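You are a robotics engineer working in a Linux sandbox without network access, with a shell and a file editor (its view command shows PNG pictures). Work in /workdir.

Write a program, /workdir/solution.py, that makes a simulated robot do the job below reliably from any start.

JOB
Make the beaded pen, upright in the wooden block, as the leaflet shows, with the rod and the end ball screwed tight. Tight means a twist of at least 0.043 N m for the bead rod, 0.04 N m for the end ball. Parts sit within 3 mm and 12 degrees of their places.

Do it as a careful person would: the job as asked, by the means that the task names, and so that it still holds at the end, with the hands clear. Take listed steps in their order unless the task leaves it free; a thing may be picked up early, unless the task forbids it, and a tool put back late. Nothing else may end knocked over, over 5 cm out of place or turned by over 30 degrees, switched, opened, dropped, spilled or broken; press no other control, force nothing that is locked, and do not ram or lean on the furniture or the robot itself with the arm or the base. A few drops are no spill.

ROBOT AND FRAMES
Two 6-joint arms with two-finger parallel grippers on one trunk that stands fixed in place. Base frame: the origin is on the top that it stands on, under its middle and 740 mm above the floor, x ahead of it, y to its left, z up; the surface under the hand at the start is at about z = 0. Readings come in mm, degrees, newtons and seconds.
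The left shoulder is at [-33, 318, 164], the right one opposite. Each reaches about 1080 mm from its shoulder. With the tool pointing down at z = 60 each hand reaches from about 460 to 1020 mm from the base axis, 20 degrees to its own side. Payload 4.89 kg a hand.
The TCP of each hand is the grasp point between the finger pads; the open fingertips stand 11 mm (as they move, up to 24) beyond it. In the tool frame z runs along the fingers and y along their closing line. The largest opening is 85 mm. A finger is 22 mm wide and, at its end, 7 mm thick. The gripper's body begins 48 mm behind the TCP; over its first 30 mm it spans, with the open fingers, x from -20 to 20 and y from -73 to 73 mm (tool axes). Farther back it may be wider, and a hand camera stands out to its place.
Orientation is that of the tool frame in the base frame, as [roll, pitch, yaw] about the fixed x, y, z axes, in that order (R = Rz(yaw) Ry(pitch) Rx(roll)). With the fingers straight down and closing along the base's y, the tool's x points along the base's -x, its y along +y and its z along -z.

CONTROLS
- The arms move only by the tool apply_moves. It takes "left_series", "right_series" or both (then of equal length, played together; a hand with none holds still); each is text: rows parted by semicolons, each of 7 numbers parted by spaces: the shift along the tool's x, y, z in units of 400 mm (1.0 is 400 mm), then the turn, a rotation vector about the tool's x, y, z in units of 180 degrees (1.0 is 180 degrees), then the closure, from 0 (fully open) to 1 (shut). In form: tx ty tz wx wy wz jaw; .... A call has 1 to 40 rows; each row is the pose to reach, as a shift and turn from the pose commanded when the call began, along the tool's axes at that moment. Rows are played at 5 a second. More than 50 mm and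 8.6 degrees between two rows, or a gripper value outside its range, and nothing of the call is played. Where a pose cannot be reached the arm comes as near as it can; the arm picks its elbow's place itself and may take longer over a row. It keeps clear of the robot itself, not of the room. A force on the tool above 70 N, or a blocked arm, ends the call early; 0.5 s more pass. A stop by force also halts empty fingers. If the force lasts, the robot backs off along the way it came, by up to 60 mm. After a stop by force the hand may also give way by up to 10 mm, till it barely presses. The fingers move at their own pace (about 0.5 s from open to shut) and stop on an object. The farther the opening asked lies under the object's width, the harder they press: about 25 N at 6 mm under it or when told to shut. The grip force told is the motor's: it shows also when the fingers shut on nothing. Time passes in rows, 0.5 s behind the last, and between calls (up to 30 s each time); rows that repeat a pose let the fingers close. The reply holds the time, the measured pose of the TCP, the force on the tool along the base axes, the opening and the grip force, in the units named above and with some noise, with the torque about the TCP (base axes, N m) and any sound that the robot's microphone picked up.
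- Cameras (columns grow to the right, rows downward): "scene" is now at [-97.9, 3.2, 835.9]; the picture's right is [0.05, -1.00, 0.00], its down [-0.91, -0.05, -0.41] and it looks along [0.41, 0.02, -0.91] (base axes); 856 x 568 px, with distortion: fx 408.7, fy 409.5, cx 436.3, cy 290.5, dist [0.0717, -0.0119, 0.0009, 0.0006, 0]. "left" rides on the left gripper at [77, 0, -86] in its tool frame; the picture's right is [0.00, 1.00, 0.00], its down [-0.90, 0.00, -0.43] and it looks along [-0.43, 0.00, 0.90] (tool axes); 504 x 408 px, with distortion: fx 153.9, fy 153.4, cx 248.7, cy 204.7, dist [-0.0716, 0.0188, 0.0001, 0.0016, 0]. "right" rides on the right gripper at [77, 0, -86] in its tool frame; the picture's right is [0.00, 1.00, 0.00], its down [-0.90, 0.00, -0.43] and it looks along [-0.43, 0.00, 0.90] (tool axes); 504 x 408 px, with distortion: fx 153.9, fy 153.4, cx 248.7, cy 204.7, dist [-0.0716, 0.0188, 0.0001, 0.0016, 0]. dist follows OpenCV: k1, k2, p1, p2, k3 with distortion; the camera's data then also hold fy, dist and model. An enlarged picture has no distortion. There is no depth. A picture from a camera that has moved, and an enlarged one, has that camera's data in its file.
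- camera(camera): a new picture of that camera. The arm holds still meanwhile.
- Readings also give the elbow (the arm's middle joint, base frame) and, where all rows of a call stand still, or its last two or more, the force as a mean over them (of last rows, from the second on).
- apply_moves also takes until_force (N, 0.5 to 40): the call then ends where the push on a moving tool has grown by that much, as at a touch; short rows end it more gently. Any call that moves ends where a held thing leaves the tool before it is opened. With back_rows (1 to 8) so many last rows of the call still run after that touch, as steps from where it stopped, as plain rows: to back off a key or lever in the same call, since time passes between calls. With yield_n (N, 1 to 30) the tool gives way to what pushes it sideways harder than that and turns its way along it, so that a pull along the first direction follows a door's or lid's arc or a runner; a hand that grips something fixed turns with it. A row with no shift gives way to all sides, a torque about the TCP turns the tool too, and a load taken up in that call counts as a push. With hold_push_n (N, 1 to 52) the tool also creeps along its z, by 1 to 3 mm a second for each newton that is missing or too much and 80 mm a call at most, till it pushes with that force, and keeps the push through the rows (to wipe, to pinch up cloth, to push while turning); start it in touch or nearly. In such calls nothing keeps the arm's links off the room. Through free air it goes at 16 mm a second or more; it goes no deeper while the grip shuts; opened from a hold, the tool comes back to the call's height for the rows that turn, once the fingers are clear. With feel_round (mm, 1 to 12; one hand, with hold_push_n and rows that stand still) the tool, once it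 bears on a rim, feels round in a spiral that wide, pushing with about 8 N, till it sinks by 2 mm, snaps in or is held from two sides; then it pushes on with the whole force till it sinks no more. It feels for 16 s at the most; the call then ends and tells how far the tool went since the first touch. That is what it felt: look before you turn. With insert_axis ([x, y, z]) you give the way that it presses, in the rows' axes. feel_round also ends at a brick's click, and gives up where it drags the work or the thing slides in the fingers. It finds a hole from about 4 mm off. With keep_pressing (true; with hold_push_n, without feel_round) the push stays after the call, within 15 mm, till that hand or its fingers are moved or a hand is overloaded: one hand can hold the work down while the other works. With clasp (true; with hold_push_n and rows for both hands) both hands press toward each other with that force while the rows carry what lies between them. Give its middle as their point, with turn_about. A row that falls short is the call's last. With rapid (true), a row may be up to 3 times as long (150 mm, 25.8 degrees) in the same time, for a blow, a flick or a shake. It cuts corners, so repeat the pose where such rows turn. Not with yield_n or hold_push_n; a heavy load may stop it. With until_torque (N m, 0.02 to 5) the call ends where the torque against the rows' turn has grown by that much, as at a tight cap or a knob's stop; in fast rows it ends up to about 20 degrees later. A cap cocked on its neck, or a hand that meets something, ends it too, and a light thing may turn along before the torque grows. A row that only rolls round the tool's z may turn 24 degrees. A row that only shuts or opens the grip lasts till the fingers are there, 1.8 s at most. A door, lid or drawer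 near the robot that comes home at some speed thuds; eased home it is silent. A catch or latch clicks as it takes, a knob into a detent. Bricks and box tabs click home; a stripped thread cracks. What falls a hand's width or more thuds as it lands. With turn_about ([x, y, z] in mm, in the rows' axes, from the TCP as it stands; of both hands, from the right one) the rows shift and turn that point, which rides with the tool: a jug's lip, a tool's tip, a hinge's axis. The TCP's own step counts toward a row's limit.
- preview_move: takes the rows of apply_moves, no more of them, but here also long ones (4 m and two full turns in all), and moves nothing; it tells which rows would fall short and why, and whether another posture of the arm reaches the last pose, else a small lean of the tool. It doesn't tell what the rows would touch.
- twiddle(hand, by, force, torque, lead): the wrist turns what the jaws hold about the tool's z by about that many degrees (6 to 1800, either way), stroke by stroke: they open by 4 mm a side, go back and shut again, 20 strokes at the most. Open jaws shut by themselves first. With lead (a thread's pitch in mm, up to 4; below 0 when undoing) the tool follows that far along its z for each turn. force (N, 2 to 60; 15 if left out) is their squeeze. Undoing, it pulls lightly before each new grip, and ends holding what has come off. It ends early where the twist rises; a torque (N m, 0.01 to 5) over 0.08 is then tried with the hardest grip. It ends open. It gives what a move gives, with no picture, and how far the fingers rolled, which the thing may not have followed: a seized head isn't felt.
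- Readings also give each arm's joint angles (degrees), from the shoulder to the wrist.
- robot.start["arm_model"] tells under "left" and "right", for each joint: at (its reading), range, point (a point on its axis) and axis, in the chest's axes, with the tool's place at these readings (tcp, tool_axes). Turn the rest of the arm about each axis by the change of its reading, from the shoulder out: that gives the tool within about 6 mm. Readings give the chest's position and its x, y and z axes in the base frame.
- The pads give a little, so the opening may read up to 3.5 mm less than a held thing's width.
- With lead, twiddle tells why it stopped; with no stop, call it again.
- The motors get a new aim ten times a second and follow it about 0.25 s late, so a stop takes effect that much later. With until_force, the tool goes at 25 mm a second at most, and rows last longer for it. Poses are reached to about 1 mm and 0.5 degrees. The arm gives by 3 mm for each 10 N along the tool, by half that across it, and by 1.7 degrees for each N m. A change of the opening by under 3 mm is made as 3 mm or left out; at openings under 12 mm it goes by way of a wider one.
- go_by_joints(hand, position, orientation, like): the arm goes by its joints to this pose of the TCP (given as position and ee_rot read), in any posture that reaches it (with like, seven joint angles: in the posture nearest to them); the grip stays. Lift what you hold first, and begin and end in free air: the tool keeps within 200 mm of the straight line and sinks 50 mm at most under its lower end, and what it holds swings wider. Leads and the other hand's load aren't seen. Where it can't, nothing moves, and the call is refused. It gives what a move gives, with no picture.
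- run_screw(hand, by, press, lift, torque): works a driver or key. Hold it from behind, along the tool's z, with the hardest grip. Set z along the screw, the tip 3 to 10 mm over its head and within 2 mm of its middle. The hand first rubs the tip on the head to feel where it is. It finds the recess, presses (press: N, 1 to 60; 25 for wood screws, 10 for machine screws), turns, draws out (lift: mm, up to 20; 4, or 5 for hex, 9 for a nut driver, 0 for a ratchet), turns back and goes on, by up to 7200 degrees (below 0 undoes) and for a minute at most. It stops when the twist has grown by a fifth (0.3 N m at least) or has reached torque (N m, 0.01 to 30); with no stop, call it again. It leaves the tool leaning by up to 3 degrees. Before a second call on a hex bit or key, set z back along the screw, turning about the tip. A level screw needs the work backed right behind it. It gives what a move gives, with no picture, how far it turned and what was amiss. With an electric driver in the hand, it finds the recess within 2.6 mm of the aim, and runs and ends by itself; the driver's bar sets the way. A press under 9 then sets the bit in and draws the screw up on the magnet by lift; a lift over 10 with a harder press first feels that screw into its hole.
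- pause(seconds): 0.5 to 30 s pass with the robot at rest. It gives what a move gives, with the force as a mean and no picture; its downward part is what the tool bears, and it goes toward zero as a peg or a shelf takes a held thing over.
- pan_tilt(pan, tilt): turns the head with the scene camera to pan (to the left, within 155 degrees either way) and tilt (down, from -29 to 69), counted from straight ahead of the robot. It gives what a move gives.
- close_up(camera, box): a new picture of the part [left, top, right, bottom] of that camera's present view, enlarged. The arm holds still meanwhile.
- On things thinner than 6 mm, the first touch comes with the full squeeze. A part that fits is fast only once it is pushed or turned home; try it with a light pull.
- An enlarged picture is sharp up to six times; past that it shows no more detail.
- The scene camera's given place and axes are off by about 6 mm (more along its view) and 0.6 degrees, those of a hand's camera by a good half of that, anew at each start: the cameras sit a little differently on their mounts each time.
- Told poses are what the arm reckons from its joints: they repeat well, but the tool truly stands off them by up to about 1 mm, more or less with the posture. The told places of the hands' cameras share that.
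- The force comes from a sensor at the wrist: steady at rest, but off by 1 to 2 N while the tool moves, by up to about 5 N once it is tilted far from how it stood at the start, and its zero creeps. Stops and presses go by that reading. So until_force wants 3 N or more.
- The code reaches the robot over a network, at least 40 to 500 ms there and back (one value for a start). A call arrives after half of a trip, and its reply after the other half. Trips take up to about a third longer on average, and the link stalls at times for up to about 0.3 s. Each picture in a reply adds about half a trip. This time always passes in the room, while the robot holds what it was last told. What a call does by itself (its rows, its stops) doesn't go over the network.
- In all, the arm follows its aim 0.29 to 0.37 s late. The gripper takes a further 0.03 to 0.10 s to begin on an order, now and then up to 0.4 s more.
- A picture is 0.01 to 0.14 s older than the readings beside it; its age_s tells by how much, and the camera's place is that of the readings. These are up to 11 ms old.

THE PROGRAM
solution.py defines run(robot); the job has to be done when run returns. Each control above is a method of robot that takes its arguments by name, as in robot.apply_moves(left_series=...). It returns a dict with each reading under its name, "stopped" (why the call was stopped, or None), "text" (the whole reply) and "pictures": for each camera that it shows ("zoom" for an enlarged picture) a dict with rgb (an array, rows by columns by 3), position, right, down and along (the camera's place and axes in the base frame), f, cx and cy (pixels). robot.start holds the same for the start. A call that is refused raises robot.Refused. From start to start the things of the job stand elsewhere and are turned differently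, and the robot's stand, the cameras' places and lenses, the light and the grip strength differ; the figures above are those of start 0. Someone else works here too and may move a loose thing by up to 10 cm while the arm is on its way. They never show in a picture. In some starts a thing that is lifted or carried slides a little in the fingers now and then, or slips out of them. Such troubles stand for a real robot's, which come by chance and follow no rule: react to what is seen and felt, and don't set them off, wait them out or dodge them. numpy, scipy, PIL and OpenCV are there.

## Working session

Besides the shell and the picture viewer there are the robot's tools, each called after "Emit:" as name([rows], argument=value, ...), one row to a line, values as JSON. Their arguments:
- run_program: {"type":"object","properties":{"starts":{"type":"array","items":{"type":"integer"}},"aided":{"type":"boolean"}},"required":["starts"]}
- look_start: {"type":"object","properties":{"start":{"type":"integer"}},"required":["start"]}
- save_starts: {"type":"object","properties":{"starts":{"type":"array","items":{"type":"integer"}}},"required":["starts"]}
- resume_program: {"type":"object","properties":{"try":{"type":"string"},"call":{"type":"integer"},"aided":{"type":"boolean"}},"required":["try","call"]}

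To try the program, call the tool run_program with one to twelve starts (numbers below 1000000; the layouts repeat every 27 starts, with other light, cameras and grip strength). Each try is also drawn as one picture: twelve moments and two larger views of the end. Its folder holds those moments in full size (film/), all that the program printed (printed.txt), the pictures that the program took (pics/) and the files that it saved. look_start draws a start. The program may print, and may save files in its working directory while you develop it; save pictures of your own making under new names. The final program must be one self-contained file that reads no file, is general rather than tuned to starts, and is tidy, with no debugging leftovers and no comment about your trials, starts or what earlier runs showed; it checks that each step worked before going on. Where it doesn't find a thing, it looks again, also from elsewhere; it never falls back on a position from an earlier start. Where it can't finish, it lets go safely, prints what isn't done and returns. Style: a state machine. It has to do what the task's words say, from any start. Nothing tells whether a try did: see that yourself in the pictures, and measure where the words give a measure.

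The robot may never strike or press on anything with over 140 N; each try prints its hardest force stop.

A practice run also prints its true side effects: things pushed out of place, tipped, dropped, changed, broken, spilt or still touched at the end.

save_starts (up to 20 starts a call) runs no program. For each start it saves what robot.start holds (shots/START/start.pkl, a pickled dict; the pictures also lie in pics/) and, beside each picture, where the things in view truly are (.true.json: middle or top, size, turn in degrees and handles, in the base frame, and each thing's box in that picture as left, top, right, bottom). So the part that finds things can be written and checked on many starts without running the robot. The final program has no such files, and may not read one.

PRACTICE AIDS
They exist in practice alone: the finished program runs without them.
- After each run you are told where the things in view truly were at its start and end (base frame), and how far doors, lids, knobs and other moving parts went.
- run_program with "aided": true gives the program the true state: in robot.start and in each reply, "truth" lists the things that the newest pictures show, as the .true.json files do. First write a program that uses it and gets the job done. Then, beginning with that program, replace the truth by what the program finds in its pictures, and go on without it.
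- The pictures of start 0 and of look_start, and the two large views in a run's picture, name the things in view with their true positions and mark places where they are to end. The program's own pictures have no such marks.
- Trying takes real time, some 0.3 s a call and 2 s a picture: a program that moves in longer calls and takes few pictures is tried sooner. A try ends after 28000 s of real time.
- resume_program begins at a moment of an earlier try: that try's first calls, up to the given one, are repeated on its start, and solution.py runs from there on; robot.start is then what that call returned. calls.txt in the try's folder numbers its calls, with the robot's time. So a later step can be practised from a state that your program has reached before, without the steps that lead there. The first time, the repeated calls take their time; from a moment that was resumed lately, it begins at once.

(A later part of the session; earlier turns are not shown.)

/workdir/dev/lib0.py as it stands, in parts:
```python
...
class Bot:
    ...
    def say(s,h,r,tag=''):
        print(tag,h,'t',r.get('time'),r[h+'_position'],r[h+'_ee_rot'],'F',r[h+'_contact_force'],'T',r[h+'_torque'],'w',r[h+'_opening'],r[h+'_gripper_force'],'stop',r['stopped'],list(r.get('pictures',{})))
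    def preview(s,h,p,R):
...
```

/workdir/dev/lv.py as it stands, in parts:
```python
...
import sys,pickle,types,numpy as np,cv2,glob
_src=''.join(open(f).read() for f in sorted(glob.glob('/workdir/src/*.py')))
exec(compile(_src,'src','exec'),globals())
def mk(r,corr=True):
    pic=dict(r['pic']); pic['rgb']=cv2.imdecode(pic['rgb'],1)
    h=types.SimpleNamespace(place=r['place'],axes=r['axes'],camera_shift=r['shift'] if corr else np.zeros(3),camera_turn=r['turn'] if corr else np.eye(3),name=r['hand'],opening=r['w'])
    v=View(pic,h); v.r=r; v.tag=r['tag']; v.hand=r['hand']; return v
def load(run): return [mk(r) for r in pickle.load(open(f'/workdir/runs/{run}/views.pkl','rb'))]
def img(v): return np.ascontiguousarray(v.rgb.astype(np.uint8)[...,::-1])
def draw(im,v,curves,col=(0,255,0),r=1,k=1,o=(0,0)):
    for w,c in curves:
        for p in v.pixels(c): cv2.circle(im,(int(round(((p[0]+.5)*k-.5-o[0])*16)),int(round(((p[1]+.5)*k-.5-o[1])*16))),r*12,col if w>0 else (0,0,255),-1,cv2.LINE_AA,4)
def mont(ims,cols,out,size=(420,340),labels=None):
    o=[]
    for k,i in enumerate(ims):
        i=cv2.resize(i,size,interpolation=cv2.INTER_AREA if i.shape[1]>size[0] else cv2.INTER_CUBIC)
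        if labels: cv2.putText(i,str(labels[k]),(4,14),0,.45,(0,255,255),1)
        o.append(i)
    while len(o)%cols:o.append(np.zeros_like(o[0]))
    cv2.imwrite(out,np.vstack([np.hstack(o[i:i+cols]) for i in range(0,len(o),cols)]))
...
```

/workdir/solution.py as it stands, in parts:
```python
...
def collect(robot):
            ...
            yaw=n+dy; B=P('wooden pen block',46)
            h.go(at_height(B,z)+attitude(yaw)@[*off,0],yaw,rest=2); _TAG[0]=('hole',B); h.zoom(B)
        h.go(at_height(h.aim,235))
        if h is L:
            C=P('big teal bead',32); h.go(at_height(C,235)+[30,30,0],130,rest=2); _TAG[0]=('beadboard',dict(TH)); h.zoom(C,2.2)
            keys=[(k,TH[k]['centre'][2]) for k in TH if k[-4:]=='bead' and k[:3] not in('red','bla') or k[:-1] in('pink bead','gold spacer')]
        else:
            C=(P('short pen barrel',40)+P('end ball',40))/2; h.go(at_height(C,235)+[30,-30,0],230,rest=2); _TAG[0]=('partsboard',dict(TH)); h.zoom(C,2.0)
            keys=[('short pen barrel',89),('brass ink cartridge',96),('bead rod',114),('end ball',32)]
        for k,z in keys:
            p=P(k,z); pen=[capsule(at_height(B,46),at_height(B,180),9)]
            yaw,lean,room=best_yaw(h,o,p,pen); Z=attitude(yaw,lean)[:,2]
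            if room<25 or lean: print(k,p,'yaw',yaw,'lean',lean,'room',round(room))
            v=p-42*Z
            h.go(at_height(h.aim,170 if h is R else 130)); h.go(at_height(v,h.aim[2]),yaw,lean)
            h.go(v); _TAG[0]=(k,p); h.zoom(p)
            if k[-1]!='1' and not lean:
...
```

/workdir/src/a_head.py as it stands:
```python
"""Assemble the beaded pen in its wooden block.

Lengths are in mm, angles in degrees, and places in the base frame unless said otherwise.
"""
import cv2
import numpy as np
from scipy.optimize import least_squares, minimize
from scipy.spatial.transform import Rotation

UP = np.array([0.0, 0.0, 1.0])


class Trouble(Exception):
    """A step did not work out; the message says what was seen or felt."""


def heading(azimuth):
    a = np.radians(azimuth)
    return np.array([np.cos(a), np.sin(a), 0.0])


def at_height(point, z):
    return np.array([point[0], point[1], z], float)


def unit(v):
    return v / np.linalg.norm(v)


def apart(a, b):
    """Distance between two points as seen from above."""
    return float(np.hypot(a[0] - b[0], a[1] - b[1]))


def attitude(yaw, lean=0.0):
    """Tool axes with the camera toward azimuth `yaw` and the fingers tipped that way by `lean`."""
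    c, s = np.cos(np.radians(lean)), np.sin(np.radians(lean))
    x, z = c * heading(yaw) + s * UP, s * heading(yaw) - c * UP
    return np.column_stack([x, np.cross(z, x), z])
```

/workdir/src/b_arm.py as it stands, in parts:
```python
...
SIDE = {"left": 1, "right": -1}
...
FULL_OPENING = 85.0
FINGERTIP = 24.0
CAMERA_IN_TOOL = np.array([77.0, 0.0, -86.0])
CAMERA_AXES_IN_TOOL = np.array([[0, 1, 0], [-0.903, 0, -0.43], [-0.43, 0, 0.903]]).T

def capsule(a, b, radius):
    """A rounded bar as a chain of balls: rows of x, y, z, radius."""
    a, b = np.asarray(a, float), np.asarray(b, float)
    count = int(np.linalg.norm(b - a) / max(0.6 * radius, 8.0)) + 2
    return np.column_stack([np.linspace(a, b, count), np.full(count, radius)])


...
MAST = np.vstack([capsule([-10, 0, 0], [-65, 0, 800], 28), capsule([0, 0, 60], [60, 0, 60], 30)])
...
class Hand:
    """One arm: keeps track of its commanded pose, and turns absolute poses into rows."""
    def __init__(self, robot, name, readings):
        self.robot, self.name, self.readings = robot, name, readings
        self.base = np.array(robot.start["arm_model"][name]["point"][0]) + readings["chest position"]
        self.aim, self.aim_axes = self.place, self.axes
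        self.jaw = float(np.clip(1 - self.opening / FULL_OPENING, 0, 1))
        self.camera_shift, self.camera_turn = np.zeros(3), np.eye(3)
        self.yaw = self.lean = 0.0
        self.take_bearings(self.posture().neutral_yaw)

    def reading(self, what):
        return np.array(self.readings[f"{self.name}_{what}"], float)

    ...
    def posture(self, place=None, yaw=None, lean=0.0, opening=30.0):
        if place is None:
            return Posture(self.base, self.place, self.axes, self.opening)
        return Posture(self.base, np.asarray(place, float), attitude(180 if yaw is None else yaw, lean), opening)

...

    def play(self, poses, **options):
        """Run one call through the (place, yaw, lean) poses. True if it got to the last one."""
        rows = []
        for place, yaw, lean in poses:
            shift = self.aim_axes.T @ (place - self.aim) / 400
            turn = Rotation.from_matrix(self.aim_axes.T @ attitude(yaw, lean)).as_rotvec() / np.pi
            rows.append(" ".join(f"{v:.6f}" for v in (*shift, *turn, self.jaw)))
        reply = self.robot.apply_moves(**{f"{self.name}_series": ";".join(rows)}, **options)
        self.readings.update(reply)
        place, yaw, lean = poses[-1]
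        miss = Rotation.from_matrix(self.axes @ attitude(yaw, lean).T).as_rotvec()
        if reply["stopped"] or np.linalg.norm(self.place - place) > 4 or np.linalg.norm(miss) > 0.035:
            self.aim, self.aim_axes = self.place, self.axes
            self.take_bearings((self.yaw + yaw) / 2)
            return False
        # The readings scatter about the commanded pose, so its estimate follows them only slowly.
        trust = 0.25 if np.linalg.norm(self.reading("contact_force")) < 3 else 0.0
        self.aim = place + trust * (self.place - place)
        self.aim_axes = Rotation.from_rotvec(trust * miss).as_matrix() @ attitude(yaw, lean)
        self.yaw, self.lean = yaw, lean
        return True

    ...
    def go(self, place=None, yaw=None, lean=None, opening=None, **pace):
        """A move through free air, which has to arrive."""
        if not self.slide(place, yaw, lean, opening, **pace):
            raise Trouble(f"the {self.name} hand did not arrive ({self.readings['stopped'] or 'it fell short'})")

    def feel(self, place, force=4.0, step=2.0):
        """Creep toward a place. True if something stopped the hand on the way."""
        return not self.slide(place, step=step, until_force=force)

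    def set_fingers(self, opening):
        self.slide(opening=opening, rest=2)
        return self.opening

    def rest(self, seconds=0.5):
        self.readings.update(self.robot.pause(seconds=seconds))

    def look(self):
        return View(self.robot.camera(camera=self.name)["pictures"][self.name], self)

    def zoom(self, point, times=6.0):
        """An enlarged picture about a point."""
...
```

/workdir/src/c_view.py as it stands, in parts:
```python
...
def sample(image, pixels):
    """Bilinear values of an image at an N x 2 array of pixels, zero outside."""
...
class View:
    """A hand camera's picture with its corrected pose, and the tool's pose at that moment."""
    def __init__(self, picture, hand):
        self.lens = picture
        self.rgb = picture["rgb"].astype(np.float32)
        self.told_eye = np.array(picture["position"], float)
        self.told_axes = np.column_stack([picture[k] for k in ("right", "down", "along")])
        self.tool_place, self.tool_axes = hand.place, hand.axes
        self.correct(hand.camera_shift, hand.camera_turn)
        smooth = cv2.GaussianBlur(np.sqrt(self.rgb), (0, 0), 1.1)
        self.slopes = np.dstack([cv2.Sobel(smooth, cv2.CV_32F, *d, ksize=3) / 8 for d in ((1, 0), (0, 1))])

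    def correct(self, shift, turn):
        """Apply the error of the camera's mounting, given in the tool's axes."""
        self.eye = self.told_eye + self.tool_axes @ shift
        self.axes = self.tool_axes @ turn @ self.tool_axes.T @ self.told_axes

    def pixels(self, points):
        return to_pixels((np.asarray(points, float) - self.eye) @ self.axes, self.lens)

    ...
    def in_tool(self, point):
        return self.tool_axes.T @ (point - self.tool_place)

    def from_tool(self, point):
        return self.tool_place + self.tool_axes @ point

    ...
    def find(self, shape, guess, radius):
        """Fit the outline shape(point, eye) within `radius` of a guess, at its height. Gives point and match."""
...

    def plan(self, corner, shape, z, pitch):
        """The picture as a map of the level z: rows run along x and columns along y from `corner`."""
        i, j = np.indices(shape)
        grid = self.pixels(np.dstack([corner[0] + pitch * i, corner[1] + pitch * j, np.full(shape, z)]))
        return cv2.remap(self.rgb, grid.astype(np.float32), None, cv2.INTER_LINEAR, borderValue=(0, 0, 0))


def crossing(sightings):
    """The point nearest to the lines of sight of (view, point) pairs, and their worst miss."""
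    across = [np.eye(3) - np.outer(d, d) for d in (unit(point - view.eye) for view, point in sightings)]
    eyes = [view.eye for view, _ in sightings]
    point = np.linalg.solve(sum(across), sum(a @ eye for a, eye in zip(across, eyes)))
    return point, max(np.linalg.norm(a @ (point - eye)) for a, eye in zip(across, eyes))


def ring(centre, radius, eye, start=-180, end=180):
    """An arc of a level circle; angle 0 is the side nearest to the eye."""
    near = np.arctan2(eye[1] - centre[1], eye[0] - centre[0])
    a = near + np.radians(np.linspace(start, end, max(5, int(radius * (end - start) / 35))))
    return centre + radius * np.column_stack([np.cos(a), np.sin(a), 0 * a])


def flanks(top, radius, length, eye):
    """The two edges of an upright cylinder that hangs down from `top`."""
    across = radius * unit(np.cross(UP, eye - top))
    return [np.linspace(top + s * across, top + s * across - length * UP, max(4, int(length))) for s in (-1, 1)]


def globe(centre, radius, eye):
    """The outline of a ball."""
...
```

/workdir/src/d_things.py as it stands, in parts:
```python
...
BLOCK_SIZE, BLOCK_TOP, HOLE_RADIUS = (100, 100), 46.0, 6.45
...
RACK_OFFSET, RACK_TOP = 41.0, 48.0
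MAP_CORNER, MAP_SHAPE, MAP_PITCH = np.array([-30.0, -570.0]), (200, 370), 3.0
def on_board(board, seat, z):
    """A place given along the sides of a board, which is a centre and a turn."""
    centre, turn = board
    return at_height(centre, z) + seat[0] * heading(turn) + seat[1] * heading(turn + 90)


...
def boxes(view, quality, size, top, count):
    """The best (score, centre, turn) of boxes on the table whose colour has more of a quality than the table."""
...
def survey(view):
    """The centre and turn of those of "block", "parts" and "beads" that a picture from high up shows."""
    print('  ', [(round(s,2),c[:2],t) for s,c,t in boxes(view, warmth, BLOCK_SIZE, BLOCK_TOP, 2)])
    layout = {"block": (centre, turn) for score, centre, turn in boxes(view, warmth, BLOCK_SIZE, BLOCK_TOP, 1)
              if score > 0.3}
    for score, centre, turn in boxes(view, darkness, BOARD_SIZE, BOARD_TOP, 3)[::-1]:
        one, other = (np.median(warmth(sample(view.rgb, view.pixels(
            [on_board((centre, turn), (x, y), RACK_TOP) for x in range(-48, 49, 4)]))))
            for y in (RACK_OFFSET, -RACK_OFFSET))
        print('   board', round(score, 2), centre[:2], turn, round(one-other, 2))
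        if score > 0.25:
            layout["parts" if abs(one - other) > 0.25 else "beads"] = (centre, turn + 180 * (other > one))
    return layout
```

```bash
cd /workdir && python3 - <<'EOF'
s=open('src/a_head.py').read()
s=s.replace("import cv2\n","import colorsys\nfrom collections import Counter, namedtuple\n\nimport cv2\n")
open('src/a_head.py','w').write(s)

s=open('src/c_view.py').read()
s=s.replace("""        self.tool_place, self.tool_axes = hand.place, hand.axes
""","""        self.tool_axes = self.told_axes @ CAMERA_AXES_IN_TOOL.T
        self.tool_place = self.told_eye - self.tool_axes @ CAMERA_IN_TOOL
""")
s=s.replace('''def flanks(top, radius, length, eye):
    """The two edges of an upright cylinder that hangs down from `top`."""
    across = radius * unit(np.cross(UP, eye - top))
    return [np.linspace(top + s * across, top + s * across - length * UP, max(4, int(length))) for s in (-1, 1)]
''','''def flanks(weight, point, radius, first, last, eye):
    """The outline of an upright cylinder that reaches from `first` to `last` above a point."""
    across = radius * unit(np.cross(UP, eye - point))
    axis = np.linspace(point + first * UP, point + last * UP, max(4, int(abs(last - first))))
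    return [(weight / 2, axis + side * across) for side in (-1, 1)]
''')
s=s.replace('''    def plan(self''','''    def colour(self, point, radius):
        """The middling colour of a round thing."""
        spots = np.vstack([globe(point, share * radius, self.eye) for share in (0.45, 0.6, 0.75)])
        return np.median(sample(self.rgb, self.pixels(spots)), axis=0)

    def plan(self''')
open('src/c_view.py','w').write(s)

s=open('src/b_arm.py').read()
s=s.replace("CAMERA_AXES_IN_TOOL = np.array([[0, 1, 0], [-0.903, 0, -0.43], [-0.43, 0, 0.903]]).T","CAMERA_AXES_IN_TOOL = np.array([[0, 1, 0], [-0.9028, 0, -0.43], [-0.43, 0, 0.9028]]).T")
s=s.replace('''        rows = []
        for place, yaw, lean in poses:
            shift = self.aim_axes.T @ (place - self.aim) / 400
            turn = Rotation.from_matrix(self.aim_axes.T @ attitude(yaw, lean)).as_rotvec() / np.pi
            rows.append(" ".join(f"{v:.6f}" for v in (*shift, *turn, self.jaw)))
        reply = self.robot.apply_moves(**{f"{self.name}_series": ";".join(rows)}, **options)
''','''        reply = self.robot.apply_moves(**self.series(poses), **options)
''')
s=s.replace('''    def play(self''','''    def series(self, poses):
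        rows = []
        for place, yaw, lean in poses:
            shift = self.aim_axes.T @ (place - self.aim) / 400
            turn = Rotation.from_matrix(self.aim_axes.T @ attitude(yaw, lean)).as_rotvec() / np.pi
            rows.append(" ".join(f"{v:.6f}" for v in (*shift, *turn, self.jaw)))
        return {f"{self.name}_series": ";".join(rows)}

    def can_reach(self, poses):
        return "every row is in reach" in self.robot.preview_move(**self.series(poses))["text"]

    def play(self''')
s=s.replace('''    def rest(self''','''    def twist(self, axis):
        """The torque on the tool about an upright line; positive where it resists a clockwise turn."""
        return float(self.reading("torque")[2] + np.cross(self.place - axis, self.reading("contact_force"))[2] / 1000)

    def rest(self''')
s=s.replace("        self.yaw = self.lean = 0.0\n","        self.white, self.parked = np.ones(3), False\n        self.yaw = self.lean = 0.0\n")
open('src/b_arm.py','w').write(s)

s=open('src/d_things.py').read()
s=s.replace("    print('  ', [(round(s,2),c[:2],t) for s,c,t in boxes(view, warmth, BLOCK_SIZE, BLOCK_TOP, 2)])\n","")
s=s.replace("        print('   board', round(score, 2), centre[:2], turn, round(one-other, 2))\n","        log('board', score, centre[:2], turn, one - other)\n")
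s=s.replace("if score > 0.3}","if score > 0.35}").replace("if score > 0.25:","if score > 0.32:")
s+='''

def hole(point, eye):
    return [(1, ring(point, HOLE_RADIUS, eye))]


def barrel_top(point, eye):
    return [(2, ring(point, 4.55, eye)), (1, ring(point, 2.95, eye)), (1, ring(point - 6.8 * UP, 6, eye, -100, 100)),
            *flanks(1, point, 6, -18, -7, eye)]


def barrel_foot(point, eye):
    return [(1, ring(point, 6.3, eye, -90, 90)), *flanks(3, point, 6, 2, 26, eye)]


def stick_top(radius):
    """The upper end of a thin upright stick."""
    def shape(point, eye):
        return [(1, ring(point - 0.4 * UP, radius, eye, 100, 260)), *flanks(2, point, radius, -9, -1, eye),
                *flanks(-1, point, radius, 2 * radius, 2 * radius + 4, eye)]
    return shape


def rod_cap(point, eye):
    return [(2, ring(point - 0.8 * UP, 6, eye)), *flanks(1, point, 1.2, 14, 26, eye)]


def round_bead(radius):
    def shape(point, eye):
        return [(4, globe(point, radius, eye)), (1, ring(point + (radius - 1.9) * UP, 1.56, eye, -90, 90))]
    return shape


def spacer(point, eye):
    return [(2, ring(point + 1.2 * UP, 6, eye)), (1, ring(point + 2 * UP, 4.9, eye)), (1, ring(point + 2 * UP, 2.37, eye))]


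def ball(point, eye):
    return [(1, globe(point, 5.7, eye))]


# `mark` is the height of the shape's point while the part is on its board, and `reach` how far beyond the
# TCP that point is held. `tint` tests hue, saturation and brightness.
Part = namedtuple("Part", "name width height mark reach shape tint seat", defaults=(None, None))
BARREL = Part("barrel", 12, 71, 89, -1, barrel_top, seat=(-35, RACK_OFFSET))
CARTRIDGE = Part("cartridge", 4, 78, 96, 13, stick_top(2.0), seat=(35, RACK_OFFSET))
ROD = Part("bead rod", 2.4, 96, 114, -9, stick_top(1.2), seat=(-35, -45))
BALL = Part("end ball", 12, 11, 31.8, 18, ball, seat=(35, -45))
PINK = Part("pink bead", 12, 10, 31, 18, round_bead(6.1), lambda h, s, v: 270 < h < 350 and s > 0.1 and v > 0.6)
GOLD = Part("gold spacer", 12, 4, 28, 19, spacer, lambda h, s, v: 10 < h < 80 or s < 0.25 and v > 0.7)
WHITE = Part("white bead", 14, 12, 32, 18, round_bead(7.1), lambda h, s, v: s < 0.25 and v > 0.7)
TEAL = Part("teal bead", 18, 16, 34, 18, round_bead(8.9), lambda h, s, v: 150 < h < 215 and s > 0.2)
YELLOW = Part("yellow bead", 14, 12, 32, 18, round_bead(7.1), lambda h, s, v: 25 < h < 80 and s >= 0.25)
BEADS = [PINK, GOLD, WHITE, TEAL, YELLOW, GOLD, PINK]
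LEAFLET = [BARREL, CARTRIDGE, ROD, *BEADS, BALL]
BEAD_SEATS = [(x, y) for x in (-52, 0, 52) for y in (-55, 0, 55)]

# Heights in the finished pen.
BARREL_TOP, CARTRIDGE_TOP, CAP_TOP, ROD_TOP, THREAD_PITCH = 81.0, 90.0, 96.0, 172.0, 0.75


def recognise(view, white, part, guess, radius):
    """Where a part is near a guess, and how well it matches there; 0 if its colour is wrong."""
    point, match = view.find(part.shape, guess, radius)
    if part.tint:
        hue, saturation, value = colorsys.rgb_to_hsv(*(view.colour(point, part.width / 2) / white))
        log('   tint', part.name, match, 360 * hue, saturation, value)
        match *= part.tint(360 * hue, saturation, value)
    return point, match
'''
open('src/d_things.py','w').write(s)
EOF
cat > src/e_job.py <<'EOF'


# --------------------------------------------------------------------------- the job

TRAVEL = 235.0
LOOKOUTS = [(290, -30, 400), (330, -130, 380), (330, 70, 380), (260, -30, 340)]
HOLD_HEIGHT, HOLD_LEAN, HOLD_REACH = 61.5, 73.0, 16.0


class Job:
    """The state machine. Each state is a method that returns the next state."""

    def __init__(self, robot):
        self.robot, self.readings = robot, dict(robot.start)
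        self.left, self.right = (Hand(robot, name, self.readings) for name in SIDE)
        self.hand = self.left
        self.step = 0
        self.layout, self.stock, self.surveys = {}, [], 0
        self.pen = self.leaflet_foot = self.held = None
        self.holding_barrel = False

    @property
    def part(self):
        return LEAFLET[self.step]

    # ---- getting about

    def other(self, hand):
        return self.left if hand is self.right else self.right

    def park(self, hand):
        """Fold an arm up by its own base, out of the other's way."""
        if not hand.parked:
            side = SIDE[hand.name]
            hand.go(at_height(hand.aim, max(hand.aim[2], TRAVEL)))
            hand.go([200, side * 170, 520], 180 - side * 45, 0)
            hand.go([20, side * 240, 570], 180 - side * 70)
            hand.parked = True

    def use(self, hand):
        """Make a hand the working one."""
        if not self.holding_barrel:
            self.park(self.other(hand))
        if hand.parked:
            side = SIDE[hand.name]
            hand.go([200, side * 170, 520], 180 - side * 45)
        hand.parked, self.hand = False, hand
        return hand

    def travel(self, place, yaw, lean=0.0):
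        """Go up and across, to stand above a place at the travelling height."""
        hand = self.hand
        if hand.aim[2] < TRAVEL - 2:
            hand.go(at_height(hand.aim, TRAVEL))
        hand.go(at_height(place, TRAVEL), yaw, lean, rest=2)

    def lower(self, place, yaw=None, lean=None):
        """Go down through what should be free air, stopping at any touch."""
        self.hand.go(place, yaw, lean, step=5, until_force=5, rest=2)

    def obstacles(self, hand, pen=True):
        found = [MAST - [0, 0, 0, 15], self.other(hand).posture().whole + [0, 0, 0, 15]]
        found += [capsule([self.leaflet_foot, y, 0], [self.leaflet_foot + 134, y, 265], 12)
                  for y in self.leaflet_middle + np.arange(-240, 241, 30)]
        if pen:
            found.append(capsule(at_height(self.pen, BLOCK_TOP), at_height(self.pen, ROD_TOP + 8), 12))
        return np.vstack(found)

    def choose_grip(self, point, reach, leans, pen=True):
        """A yaw and lean with which the working hand has room to hold a thing at a point."""
        hand, options = self.hand, []
        obstacles, neutral = self.obstacles(hand, pen), hand.posture(point).neutral_yaw
        for lean in leans:
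            for yaw in neutral + np.arange(-150, 151, 10):
                place = point - reach * attitude(yaw, lean)[:, 2]
                room = min(hand.posture(p, yaw, lean).room(obstacles) for p in (place, place + 60 * UP))
                options.append((min(room, 30) - 0.03 * abs(yaw - neutral) - 0.5 * abs(lean), yaw, lean, place))
        for merit, yaw, lean, place in sorted(options, key=lambda option: -option[0])[:25]:
            above = at_height(place, TRAVEL)
            halfway = ((hand.aim + above) / 2, (hand.yaw + yaw) / 2, lean)
            if merit > -20 and hand.can_reach([halfway, (above, yaw, lean), (place, yaw, lean)]):
                log('grip', yaw, lean, merit)
                return yaw, lean
        raise Trouble(f"the {hand.name} hand finds no room at {np.round(point)}")

    # ---- looking

    def look_round(self, wanted):
        """Find the block and the boards from above, from one lookout after another till `wanted` shows."""
        hand = self.hand
        for _ in LOOKOUTS:
            if hand.aim[2] < TRAVEL - 2:
                hand.go(at_height(hand.aim, TRAVEL))
            hand.go(LOOKOUTS[self.surveys % len(LOOKOUTS)], 180, 0, rest=2)
            view = hand.look()
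            table = view.plan(MAP_CORNER, MAP_SHAPE, 0, MAP_PITCH)
            hand.white = np.median(table[table.min(axis=2) > 0], axis=0)
            self.layout = survey(view)
            log('layout', self.layout)
            if "block" in self.layout and wanted in self.layout:
                self.pen = self.layout["block"][0]
                return
            self.surveys += 1
        raise Trouble(f"the {wanted} cannot be seen")

    def sight(self, shape, guess, radius, what, least=0.4):
        """Find a shape near a guess in an enlarged picture. Gives the point and the view."""
        view = self.hand.zoom(guess)
        point, match = view.find(shape, guess, radius)
        log('sight', what, point, point - guess, match, view)
        if match < least:
            raise Trouble(f"the {what} is not where it should be")
        return point, view

    def calibrate(self, hand):
        """Learn how the camera sits on a hand by looking at the block's hole from all round."""
        self.use(hand)
        self.look_round("block")
        spot, sightings = at_height(self.pen, BLOCK_TOP), []
        neutral = hand.posture(spot + 50 * UP).neutral_yaw
        self.travel(spot, neutral)

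        def misses(x):
            hand.camera_shift, hand.camera_turn = x[:3], Rotation.from_rotvec(x[3:6], degrees=True).as_matrix()
            found = []
            for view, pixel in sightings:
                view.correct(hand.camera_shift, hand.camera_turn)
                found += list((view.pixels(at_height(x[6:], BLOCK_TOP)) - pixel) / view.lens["f"]
                              * np.linalg.norm(spot - view.eye))
            return np.concatenate([found, x[:3] / 30, x[3:6] / 3.5])

        for turn, height, back in ((0, 200, 0), (-90, 130, 0), (-90, 85, 0), (0, 85, 60), (0, 85, 0),
                                   (90, 85, 0), (90, 160, 60)):
            hand.go(at_height(spot, height) - back * heading(neutral + turn), neutral + turn, rest=2)
            point, view = self.sight(hole, spot, 14 if len(sightings) < 2 else 5, "block's hole", 0.55)
            sightings.append((view, view.pixels(point)))
            fit = least_squares(misses, [0, 0, 0, 0, 0, 0, *spot[:2]])
            worst, spot = np.abs(misses(fit.x)[:-6]).max(), at_height(fit.x[6:], BLOCK_TOP)
        log('calibration', hand.name, fit.x, worst)
        if worst > 0.6:
            hand.camera_shift, hand.camera_turn = np.zeros(3), np.eye(3)
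            raise Trouble("the views of the block's hole do not agree")
        self.pen = spot

    def take_stock(self):
        """Tell which bead stands on each peg of the bead board."""
        hand, board = self.hand, self.layout["beads"]
        self.travel(board[0] + [25, 50, 0], hand.posture(at_height(board[0], TRAVEL)).neutral_yaw + 60)
        self.stock = []
        for seat in BEAD_SEATS:
            view = hand.zoom(on_board(board, seat, PINK.mark))
            kinds = [(*recognise(view, hand.white, bead, on_board(board, seat, bead.mark), 10), bead)
                     for bead in dict.fromkeys(BEADS)]
            point, match, bead = max(kinds, key=lambda kind: kind[1])
            log('stock', seat, bead.name, match, point, view)
            if match > 0.4:
                self.stock.append((match, bead, point))

    # ---- the states

    def start(self):
        for hand in (self.left, self.right):
            hand.go(at_height(hand.aim, max(hand.aim[2], 400)), opening=30)
        self.calibrate(self.left)
        # The leaflet stands behind the block, and the arms keep out of that space.
        self.leaflet_foot, self.leaflet_middle = self.pen[0] + 185, self.pen[1] + 60
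        self.calibrate(self.right)
        return self.locate

    def locate(self):
        """Find where the next part stands."""
        part = self.part
        self.use(self.left if part in BEADS else self.right)
        if part in BEADS:
            if not any(bead is part for _, bead, _ in self.stock):
                self.look_round("beads")
                self.take_stock()
            choices = [entry for entry in self.stock if entry[1] is part]
            if not choices:
                raise Trouble(f"there is no {part.name} on the board")
            best = max(choices, key=lambda entry: entry[0])
            self.stock = [entry for entry in self.stock if entry is not best]
            self.source = best[2]
        else:
            self.look_round("parts")
            self.source = on_board(self.layout["parts"], part.seat, part.mark)
        return self.pick

    def pick(self):
        part, hand, point = self.part, self.hand, self.source
        yaw, lean = self.choose_grip(point, part.reach, (0, -10, -20) if part in BEADS else (0,))
        along = attitude(yaw, lean)[:, 2]
        hand.jaw = 1 - 30 / FULL_OPENING
        self.travel(point - 42 * along, yaw, lean)
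        for radius in (10, 3):
            view = hand.zoom(point)
            found, match = recognise(view, hand.white, part, point, radius)
            log('pick', part.name, found, found - point, match, view)
            if match < 0.35:
                raise Trouble(f"the {part.name} is not where it should be")
            point = found
            if radius == 10:
                self.lower(point - 42 * along)
        reach = part.reach + abs(lean) / 10
        self.lower(point - reach * along)
        view = hand.zoom(point)
        hand.set_fingers(0)
        log('gripped', hand.opening, hand.reading('gripper_force'), hand.reading('contact_force'))
        if abs(hand.opening - part.width) > 2:
            raise Trouble(f"the fingers shut to {hand.opening:.1f} mm on the {part.name}")
        self.held = view.in_tool(point)
        hand.zoom(point)
        hand.go(hand.aim + 40 * UP, step=8)
        return {BARREL: self.seat_barrel, CARTRIDGE: self.seat_cartridge, ROD: self.set_rod,
                BALL: self.set_ball}.get(part, self.thread_bead)

    def present(self, z, back=0.0):
        """Bring the held part's point to the height z over the pen, or `back` short of it."""
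        hand = self.hand
        yaw, lean = self.choose_grip(at_height(self.pen, z - 30), self.held[2], (round(hand.lean),), pen=False)
        place = at_height(self.pen, z) - attitude(yaw, lean) @ self.held - back * heading(yaw)
        self.travel(place, yaw, lean)
        self.lower(place)

    def let_go(self):
        self.hand.set_fingers(self.part.width + 8)
        self.held = None

    def next_part(self):
        print(f"{self.part.name}: in place")
        self.step += 1
        return self.locate if self.step < len(LEAFLET) else self.finish

    def seat_barrel(self):
        hand = self.hand
        self.present(BLOCK_TOP + BARREL.height + 14, back=12)
        self.pen, view = self.sight(hole, at_height(self.pen, BLOCK_TOP), 9, "block's hole", 0.55)
        top = view.from_tool(self.held)
        hand.zoom(top - 55 * UP); hand.zoom(top)
        seat = hand.aim + at_height(self.pen, BARREL_TOP) - top
        hand.go(at_height(seat, hand.aim[2] - 8))
        self.lower(seat + 5 * UP)
        touched = hand.feel(seat - 3 * UP, step=0.7)
        log('seat', touched, hand.place - seat, hand.reading('contact_force'))
        self.let_go()
        hand.go(seat + 42 * UP, opening=30, rest=2)
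        self.pen, _ = self.sight(barrel_top, at_height(self.pen, BARREL_TOP), 3, "barrel")
        return self.next_part()

    def seat_cartridge(self):
        hand = self.hand
        self.present(BARREL_TOP + CARTRIDGE.height + 14, back=10)
        self.pen, view = self.sight(barrel_top, at_height(self.pen, BARREL_TOP), 9, "barrel")
        top = view.from_tool(self.held)
        hand.zoom(top - 70 * UP); hand.zoom(top)
        seat = hand.aim + at_height(self.pen, CARTRIDGE_TOP) - top
        hand.go(at_height(seat, hand.aim[2] - 8))
        touched = hand.feel(seat + 3.5 * UP, step=3)
        log('seat', touched, hand.place - seat, hand.reading('contact_force'))
        self.let_go()
        hand.go(seat + 30 * UP, opening=30, rest=2)
        self.sight(CARTRIDGE.shape, at_height(self.pen, CARTRIDGE_TOP), 3, "cartridge", 0)
        return self.next_part()

    def set_rod(self):
        hand = self.hand
        self.present(BARREL_TOP + ROD.height + 26, back=10)
        self.pen, view = self.sight(barrel_top, at_height(self.pen, BARREL_TOP), 9, "barrel")
        cap, view = self.sight(rod_cap, view.from_tool(self.held) - (ROD_TOP - CAP_TOP) * UP, 6, "rod's cap", 0.2)
        seat = hand.aim + at_height(self.pen, CAP_TOP + 3 * THREAD_PITCH) - cap
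        hand.go(at_height(seat, hand.aim[2] - 8))
        self.lower(seat + 6 * UP)
        touched = hand.feel(seat - 3 * UP, 3, step=0.5)
        log('seat', touched, hand.place - seat, hand.reading('contact_force'))
        self.let_go()
        hand.go(seat + 52 * UP, opening=30, rest=2)
        self.sight(ROD.shape, at_height(self.pen, ROD_TOP + 3 * THREAD_PITCH), 4, "rod's tip", 0)
        return self.screw_rod

    def hold_barrel(self):
        """The barrel turns freely in the block, so the left hand holds it from the side."""
        hand = self.use(self.left)
        obstacles, axis = self.obstacles(hand, pen=False), at_height(self.pen, HOLD_HEIGHT)

        def room(yaw):
            along = attitude(yaw, HOLD_LEAN)[:, 2]
            return min(hand.posture(axis - (HOLD_REACH + back) * along + rise * UP, yaw, HOLD_LEAN).room(obstacles)
                       for back, rise in ((0, 0), (40, 0), (40, 160)))
        yaw = max(range(215, 261, 5), key=lambda yaw: min(room(yaw), 60) - 0.2 * abs(yaw - 240))
        log('hold', yaw, [round(room(y)) for y in range(215, 261, 5)])
        along = attitude(yaw, HOLD_LEAN)[:, 2]
        ready = axis - (HOLD_REACH + 40) * along
        hand.go(at_height(ready, 340), yaw, 0, opening=36)
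        hand.go(at_height(ready, 280), yaw, HOLD_LEAN)
        hand.go(at_height(ready, 200))
        self.lower(ready)
        foot, view = self.sight(barrel_foot, at_height(self.pen, BLOCK_TOP), 5, "barrel", 0.3)
        self.lower(hand.aim + at_height(foot, HOLD_HEIGHT) - view.from_tool([0, 0, HOLD_REACH]))
        hand.zoom(axis)
        hand.set_fingers(0)
        self.holding_barrel = True
        log('holds', hand.opening, hand.reading('gripper_force'), hand.reading('contact_force'))
        hand.zoom(axis + 20 * UP)

    def release_barrel(self):
        self.park(self.right)
        hand = self.hand = self.left
        hand.set_fingers(30)
        self.holding_barrel = False
        hand.go(hand.aim - 40 * hand.aim_axes[:, 2], step=15)
        hand.go(at_height(hand.aim, 280))
        hand.go(at_height(hand.aim, 340), lean=0)

    def find_tip(self, z):
        """Place the rod's tip from two sides. The hand ends above it."""
        hand, sightings = self.hand, []
        tip = at_height(self.pen, z)
        neutral = hand.posture(tip).neutral_yaw
        for yaw in (neutral + 30, neutral + 120):
            self.travel(tip, yaw)
            point, view = self.sight(ROD.shape, tip, 7, "rod's tip", 0.25)
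            sightings.append((view, point))
        tip, miss = crossing(sightings)
        log('tip', tip, miss)
        return tip

    def screw_rod(self):
        self.hold_barrel()
        hand = self.use(self.right)
        tip = self.find_tip(ROD_TOP + 3 * THREAD_PITCH)
        first = hand.yaw
        place = at_height(tip, ROD_TOP - 6)
        self.lower(place)
        for stroke in range(6):
            hand.set_fingers(0)
            log('stroke', hand.opening, hand.reading('contact_force'), hand.twist(tip))
            hand.go(hand.aim - 0.6 * UP, first - 240)
            log('   end', hand.opening, hand.reading('contact_force'), hand.twist(tip), truth(self, 'rod', 'barrel'))
            hand.set_fingers(16)
            if stroke < 5:
                hand.go(place - min(0.5 * stroke, 2.2) * UP, first)
        tip = self.find_tip(ROD_TOP)
        return self.tighten_rod

    def tighten_rod(self):
        hand = self.hand
        obstacles = self.obstacles(hand, pen=False)
        cap, _ = self.sight(rod_cap, at_height(self.pen, CAP_TOP), 4, "rod's cap", 0.2)
        axis = at_height(cap, CAP_TOP - 4)

        def pose(yaw):
            return axis - 18 * attitude(yaw, -25)[:, 2], yaw, -25

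        def room(first):
            return min(hand.posture(*pose(first - turned), 16).room(obstacles) for turned in (0, 30, 60))
        first = max(range(200, 341, 10), key=room)
        log('tighten', first, [round(room(y)) for y in range(200, 341, 10)])
        hand.jaw = 1 - 24 / FULL_OPENING
        self.travel(*pose(first))
        self.lower(*pose(first))
        hand.zoom(axis)
        zero = hand.twist(axis)
        hand.set_fingers(0)
        log('cap', hand.opening, hand.reading('contact_force'), hand.twist(axis) - zero)
        for _ in range(12):
            hand.go(yaw=hand.yaw - 5, about=axis, turn_step=2.5, rest=2)
            log('   turn', hand.yaw, hand.reading('contact_force'), hand.twist(axis) - zero, truth(self, 'rod', 'barrel'))
        hand.set_fingers(24)
        log('   open', hand.twist(axis) - zero)
        hand.go(at_height(hand.aim, TRAVEL), step=15)
        self.release_barrel()
        return self.next_part()

    def thread_bead(self):
        part, hand = self.part, self.hand
        stack = CAP_TOP + sum(bead.height for bead in LEAFLET[3:self.step])
        self.present(ROD_TOP + part.width + 10)
        tip = at_height(self.pen, ROD_TOP)
        for radius in (8, 2):
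            tip, view = self.sight(ROD.shape, tip, radius, "rod's tip", 0.2)
            bead, match = view.find(part.shape, view.from_tool(self.held), 3)
            log('held', view.in_tool(bead), self.held, match)
            above = hand.aim + at_height(tip - bead, 0)
            hand.go(above - 2 * UP, rest=2)
        under_palm = ROD_TOP - 43
        release = at_height(above, max(under_palm, stack + 2 + FINGERTIP + abs(hand.lean) / 5))
        touched = hand.feel(above + (ROD_TOP - part.height / 2 - 5 - bead[2]) * UP, 3, step=1.5)
        log('thread', touched, hand.reading('contact_force'))
        hand.zoom(tip)
        touched = hand.feel(release, 3, step=4)
        log('thread', touched, hand.reading('contact_force'))
        self.let_go()
        hand.go(at_height(hand.aim, ROD_TOP + 36), opening=30, rest=2)
        self.sight(part.shape, at_height(tip, stack + part.height / 2), 4, part.name, 0)
        log(truth(self, part.name.split()[0], 'rod', 'block'))
        return self.next_part()

    def set_ball(self):
        self.hold_barrel()
        hand = self.use(self.right)
        raise SystemExit

    def finish(self):
        return None


def run(robot):
    job = Job(robot)
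    state = job.start
    while state:
        log('==', state.__name__, job.readings["time"])
        state = state()
EOF
cat > dev/rec.py <<'EOF'
# ---- dev recorder
import pickle, sys as _sys
np.set_printoptions(precision=2,suppress=True,linewidth=200)
_REC=[]; _TAG=['']; _LOG=open('log.txt','w'); _JOB=[]; _CALLS=[0]
_V0=View.__init__
def _vinit(self,picture,hand):
    _V0(self,picture,hand)
    names=[]; f=_sys._getframe(2)
    while f and len(names)<4: names.append(f.f_code.co_name); f=f.f_back
    pic=dict(picture); pic['rgb']=cv2.imencode('.png',picture['rgb'])[1]
    self.idx=len(_REC); j=_JOB[0] if _JOB else None
    _REC.append(dict(pic=pic,hand=hand.name,place=hand.place,axes=hand.axes,shift=hand.camera_shift,turn=hand.camera_turn,white=hand.white,w=hand.opening,tag=_TAG[0],who=names,step=j and j.step,held=j and j.held,pen=j and j.pen,time=hand.readings.get('time'),finds=[]))
View.__init__=_vinit
View.__repr__=lambda s:'#%d'%s.idx
_F0=View.find
def _find(self,shape,guess,radius):
    r=_F0(self,shape,guess,radius); _REC[self.idx]['finds'].append((np.array(guess),radius,r[0],r[1],shape(r[0],self.eye))); return r
View.find=_find
def _fmt(a):
    if isinstance(a,(float,np.floating)): return '%.3g'%a if abs(a)<1 else '%.1f'%a
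    return str(a)
def log(*a): _LOG.write('[%d] '%_CALLS[0]+' '.join(_fmt(x) for x in a)+'\n'); _LOG.flush()
def truth(job,*keys):
    return [(t['name'][:8],t['centre'],t['yaw'],t['tilt']) for t in job.readings.get('truth') or [] if any(k in t['name'] for k in keys)]
_J0=Job.__init__
def _jinit(self,robot): _JOB.append(self); _J0(self,robot)
Job.__init__=_jinit
class _Spy:
    def __init__(s,r): s._r=r; s.start=r.start; s.Refused=r.Refused
    def __getattr__(s,n):
        f=getattr(s._r,n)
        def g(**k):
            _CALLS[0]+=1; r=f(**k)
            if r.get('stopped'): log('  STOP',n,r['stopped'][:150])
            if n=='apply_moves':
                if 'as far as' in r['text']: log('  SHORT',r['text'][r['text'].index('as far as'):][:160].split('\n')[0])
                for l in r['text'].split('\n'):
                    if 'sound' in l or 'heard' in l or 'microphone' in l: log('  SOUND',l[:160])
            return r
        return g
_S0=Job.__dict__
_run=run
def _snap(job):
    keep=lambda o:{k:v for k,v in o.__dict__.items() if k not in('robot','readings','left','right','hand')}
    d=keep(job); d['stock']=[(m,b.name,p) for m,b,p in job.stock]
    return pickle.dumps(dict(job=d,left=keep(job.left),right=keep(job.right),hand=job.hand.name))
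_SNAPS={}
for _n in [n for n in STATES]:
    def _wrap(f):
        def g(self):
            _SNAPS[_CALLS[0]]=(f.__name__,_snap(self)); return f(self)
        g.__name__=f.__name__; return g
    setattr(Job,_n,_wrap(getattr(Job,_n)))
if 'RESUME' in globals():
    def _resume(self):
        name,blob=RESUME[1]; d=pickle.loads(blob); self.__dict__.update(d['job'])
        self.stock=[(m,[b for b in BEADS if b.name==n][0],p) for m,n,p in self.stock]
        self.left.__dict__.update(d['left']); self.right.__dict__.update(d['right']); self.hand=getattr(self,d['hand'])
        _CALLS[0]=RESUME[0]; return getattr(self,name)
    Job.start=_resume
def run(robot):
    try: _run(_Spy(robot))
    finally: pickle.dump(_REC,open('views.pkl','wb')); pickle.dump(_SNAPS,open('snaps.pkl','wb'))
EOF
cat > dev/build.py <<'EOF'
# build.py [run call]  -> dev solution.py, optionally resuming from a state boundary
import sys,glob,pickle,re
src=''.join(open(f).read() for f in sorted(glob.glob('/workdir/src/*.py')))
st=src[src.index('# ---- the states'):]
states=[m for m in re.findall(r'    def (\w+)\(self\):',st) if re.search(r'self\.%s\b(?!\()'%m,src) and m!='part']
extra='\nSTATES=%r\n'%states
if len(sys.argv)>2:
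    sn=pickle.load(open(f'/workdir/runs/{sys.argv[1]}/snaps.pkl','rb')); c=int(sys.argv[2])
    extra+='RESUME=%r\n'%((c,sn[c]),); print('resume',sn[c][0])
open('/workdir/solution.py','w').write(src+extra+open('/workdir/dev/rec.py').read())
EOF
python3 dev/build.py && grep -n "^STATES" solution.py && cd tmp && python3 -c "
import runpy; runpy.run_path('../solution.py')"
```

```text
937:STATES=['locate', 'pick', 'seat_barrel', 'seat_cartridge', 'set_rod', 'screw_rod', 'tighten_rod', 'thread_bead', 'set_ball', 'finish']
```

Emit:
run_program(starts=[16], aided=true)

```text
start 16: the program crashed; ended at 109 s after 65 calls; force stops 0; side effects: bp barrel is still touched; picture: runs/017_start16/film.png
truly, at the start (base frame, mm): wooden pen block middle [128.0, -57.0, 23.0], turned -110.0 degrees; short pen barrel middle [229.0, 191.0, 54.0], turned -108.0 degrees; brass ink cartridge middle [209.0, 125.0, 57.0], turned -108.0 degrees; pink bead middle [209.0, -200.0, 31.0], turned -101.0 degrees; gold spacer middle [243.0, -312.0, 28.0], turned -101.0 degrees; white bead middle [145.0, -240.0, 32.0], turned -101.0 degrees; big teal bead middle [199.0, -251.0, 34.0], turned -101.0 degrees; yellow bead middle [263.0, -210.0, 32.0], turned -101.0 degrees; gold spacer middle [155.0, -189.0, 28.0], turned -101.0 degrees; pink bead middle [189.0, -302.0, 31.0], turned -101.0 degrees; bead rod middle [148.0, 217.0, 66.0], turned -108.0 degrees; end ball middle [127.0, 151.0, 32.0], turned -108.0 degrees; beaded pen leaflet middle [441.0, 1.0, 133.0], turned -83.0 degrees; mica tub middle [515.0, -670.0, 35.0], turned -74.0 degrees; black bead middle [253.0, -261.0, 31.0], turned -101.0 degrees; pen parts board middle [181.0, 170.0, 24.0], turned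 -108.0 degrees
truly, at the end (base frame, mm): wooden pen block middle [128.0, -57.0, 23.0], turned -110.0 degrees; short pen barrel middle [128.0, -57.0, 66.0], turned -112.0 degrees; brass ink cartridge middle [209.0, 124.0, 57.0], turned -108.0 degrees; pink bead middle [209.0, -200.0, 31.0], turned -101.0 degrees; gold spacer middle [243.0, -312.0, 28.0], turned -101.0 degrees; white bead middle [145.0, -240.0, 32.0], turned -101.0 degrees; big teal bead middle [199.0, -251.0, 34.0], turned -101.0 degrees; yellow bead middle [263.0, -210.0, 32.0], turned -101.0 degrees; gold spacer middle [155.0, -189.0, 28.0], turned -101.0 degrees; pink bead middle [189.0, -302.0, 31.0], turned -101.0 degrees; bead rod middle [149.0, 217.0, 66.0], turned -108.0 degrees; end ball middle [127.0, 150.0, 32.0], turned -108.0 degrees; bead board middle [199.0, -251.0, 16.0], turned -101.0 degrees; red bead middle [135.0, -291.0, 32.0], turned -101.0 degrees; black bead middle [253.0, -261.0, 31.0], turned -101.0 degrees; pen parts board middle [181.0, 170.0, 24.0], turned -108.0 degrees
Traceback (most recent call last):
  File "solution.py", line 999, in run
    try: _run(_Spy(robot))
         ~~~~^^^^^^^^^^^^^
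  File "solution.py", line 935, in run
    state = state()
  File "solution.py", line 988, in g
    _SNAPS[_CALLS[0]]=(f.__name__,_snap(self)); return f(self)
                                                       ~^^^^^^
  File "solution.py", line 765, in seat_barrel
    self.lower(seat + 5 * UP)
    ~~~~~~~~~~^^^^^^^^^^^^^^^
  File "solution.py", line 582, in lower
    self.hand.go(place, yaw, lean, step=5, until_force=5, rest=2)
    ~~~~~~~~~~~~^^^^^^^^^^^^^^^^^^^^^^^^^^^^^^^^^^^^^^^^^^^^^^^^^
  File "solution.py", line 210, in go
    raise Trouble(f"the {self.name} hand did not arrive ({self.readings['stopped'] or 'it fell short'})")
<run_path>.Trouble: the right hand did not arrive (stopped in row 7 (right hand): the force on the tool changed by as much as was asked; the commanded pose now lies on the row's line, as far along as the tool got)
```

```bash
cd /workdir && cat runs/017_start16/log.txt | cut -c1-230; cat > dev/sv.py <<'EOF'
# sv.py run idx... : montage of recorded views with fitted outlines
exec(open('/workdir/dev/lv.py').read())
run=sys.argv[1]; R=pickle.load(open(f'/workdir/runs/{run}/views.pkl','rb'))
idx=[]; opts=[a for a in sys.argv[2:] if a[0].isalpha()]
for a in sys.argv[2:]:
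    if a[0].isalpha(): continue
    if ':' in a: x,y=a.split(':'); idx+=list(range(int(x),min(int(y or 9999),len(R))))
    else: idx.append(int(a)%len(R))
ims=[]
for i in idx:
    v=mk(R[i]); im=img(v)
    if 'crop' in opts:
        ims.append(cv2.resize(im[104:304,152:352],(400,400),interpolation=cv2.INTER_CUBIC))
        if 'raw' not in opts:
            for f in R[i]['finds']: draw(ims[-1],v,f[4],k=2,o=(304,208))
        continue
    if 'raw' not in opts:
        for f in R[i]['finds']: draw(im,v,f[4])
    ims.append(im)
n=len(ims); cols=min(n,3 if n in(5,6,9) else 4 if n<=12 else 5)
sz=(400,400) if 'crop' in opts else (504,408) if cols<=3 else (420,340)
if cols==5: sz=(sz[0]*4//5,sz[1]*4//5)
mont(ims,cols,'/workdir/tmp/a.png',sz,['%d %s'%(i,[w for w in R[i]['who'] if w not in('sight','g','run')][0]) for i in idx])
EOF
python3 dev/sv.py 017_start16 17:
```

```text
[0] == start 0
[7] board 0.27 [ 66. 441.] 160.0 -0.0434
[7] board 0.725 [183. 171.] 72.5 -0.504
[7] board 0.758 [ 198. -246.] 80.0 -0.0531
[7] layout {'block': (array([129., -51.,   0.]), 72.5), 'parts': (array([183., 171.,   0.]), np.float64(252.5)), 'beads': (array([ 198., -246.,    0.]), np.float64(260.0))}
[10] sight block's hole [131.73 -56.85  46.  ] [ 2.73 -5.85  0.  ] 0.876 #1
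[12] sight block's hole [128.37 -60.91  46.  ] [-3.36 -4.06  0.  ] 0.86 #2
[14] sight block's hole [128.21 -57.42  46.  ] [ 0.21 -0.1   0.  ] 0.829 #3
[16] sight block's hole [128.14 -57.41  46.  ] [ 0.19 -0.25  0.  ] 0.78 #4
[18] sight block's hole [127.82 -56.76  46.  ] [-0.17  0.4   0.  ] 0.733 #5
[20] sight block's hole [127.26 -57.45  46.  ] [-0.53 -0.38  0.  ] 0.793 #6
[22] sight block's hole [127.5  -57.15  46.  ] [-0.17  0.06  0.  ] 0.892 #7
[22] calibration left [  1.46  -4.01  -1.67   0.02   0.09  -0.19 127.64 -57.23] 0.2
[28] board 0.23 [459. -99.] 97.5 0.0962
[28] board 0.693 [ 198. -255.] 80.0 -0.0186
[28] board 0.701 [180. 165.] 72.5 -0.715
[28] layout {'block': (array([126., -60.,   0.]), 70.0), 'beads': (array([ 198., -255.,    0.]), np.float64(260.0)), 'parts': (array([180., 165.,   0.]), np.float64(252.5))}
[31] sight block's hole [129.45 -59.24  46.  ] [3.45 0.76 0.  ] 0.915 #9
[33] sight block's hole [126.91 -59.11  46.  ] [-2.54  0.13  0.  ] 0.896 #10
[35] sight block's hole [128.22 -57.71  46.  ] [0.03 0.21 0.  ] 0.785 #11
[37] sight block's hole [127.84 -58.02  46.  ] [-0.21 -0.02  0.  ] 0.864 #12
[39] sight block's hole [128.11 -57.85  46.  ] [0.1  0.18 0.  ] 0.613 #13
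[41] sight block's hole [127.67 -57.66  46.  ] [-0.32  0.28  0.  ] 0.67 #14
[43] sight block's hole [127.5  -57.77  46.  ] [-0.39  0.1   0.  ] 0.812 #15
[43] calibration right [ -0.31   0.64  -0.07  -0.31   0.04  -0.04 127.82 -57.91] 0.141
[43] == locate 70.3
[46] board 0.263 [459. -96.] 97.5 0.104
[46] board 0.692 [ 198. -252.] 80.0 -0.0194
[46] board 0.699 [177. 168.] 72.5 -0.704
[46] layout {'block': (array([126., -57.,   0.]), 70.0), 'beads': (array([ 198., -252.,    0.]), np.float64(260.0)), 'parts': (array([177., 168.,   0.]), np.float64(252.5))}
[46] == pick 76.9
[47] grip 242.4 0 30.0
[49] pick barrel [229.03 190.76  89.  ] [2.4  1.71 0.  ] 0.71 #17
[51] pick barrel [228.9  190.28  89.  ] [-0.13 -0.48  0.  ] 0.65 #18
[54] gripped 12.5 21.3 [0.3 0.3 1. ]
[56] == seat_barrel 95.4
[57] grip 238.4 0 30.0
[61] sight block's hole [127.77 -58.01  46.  ] [ 1.77 -1.01  0.  ] 0.709 #21
[65]   STOP apply_moves stopped in row 7 (right hand): the force on the tool changed by as much as was asked; the commanded pose now lies on the row's line, as far along as t
```

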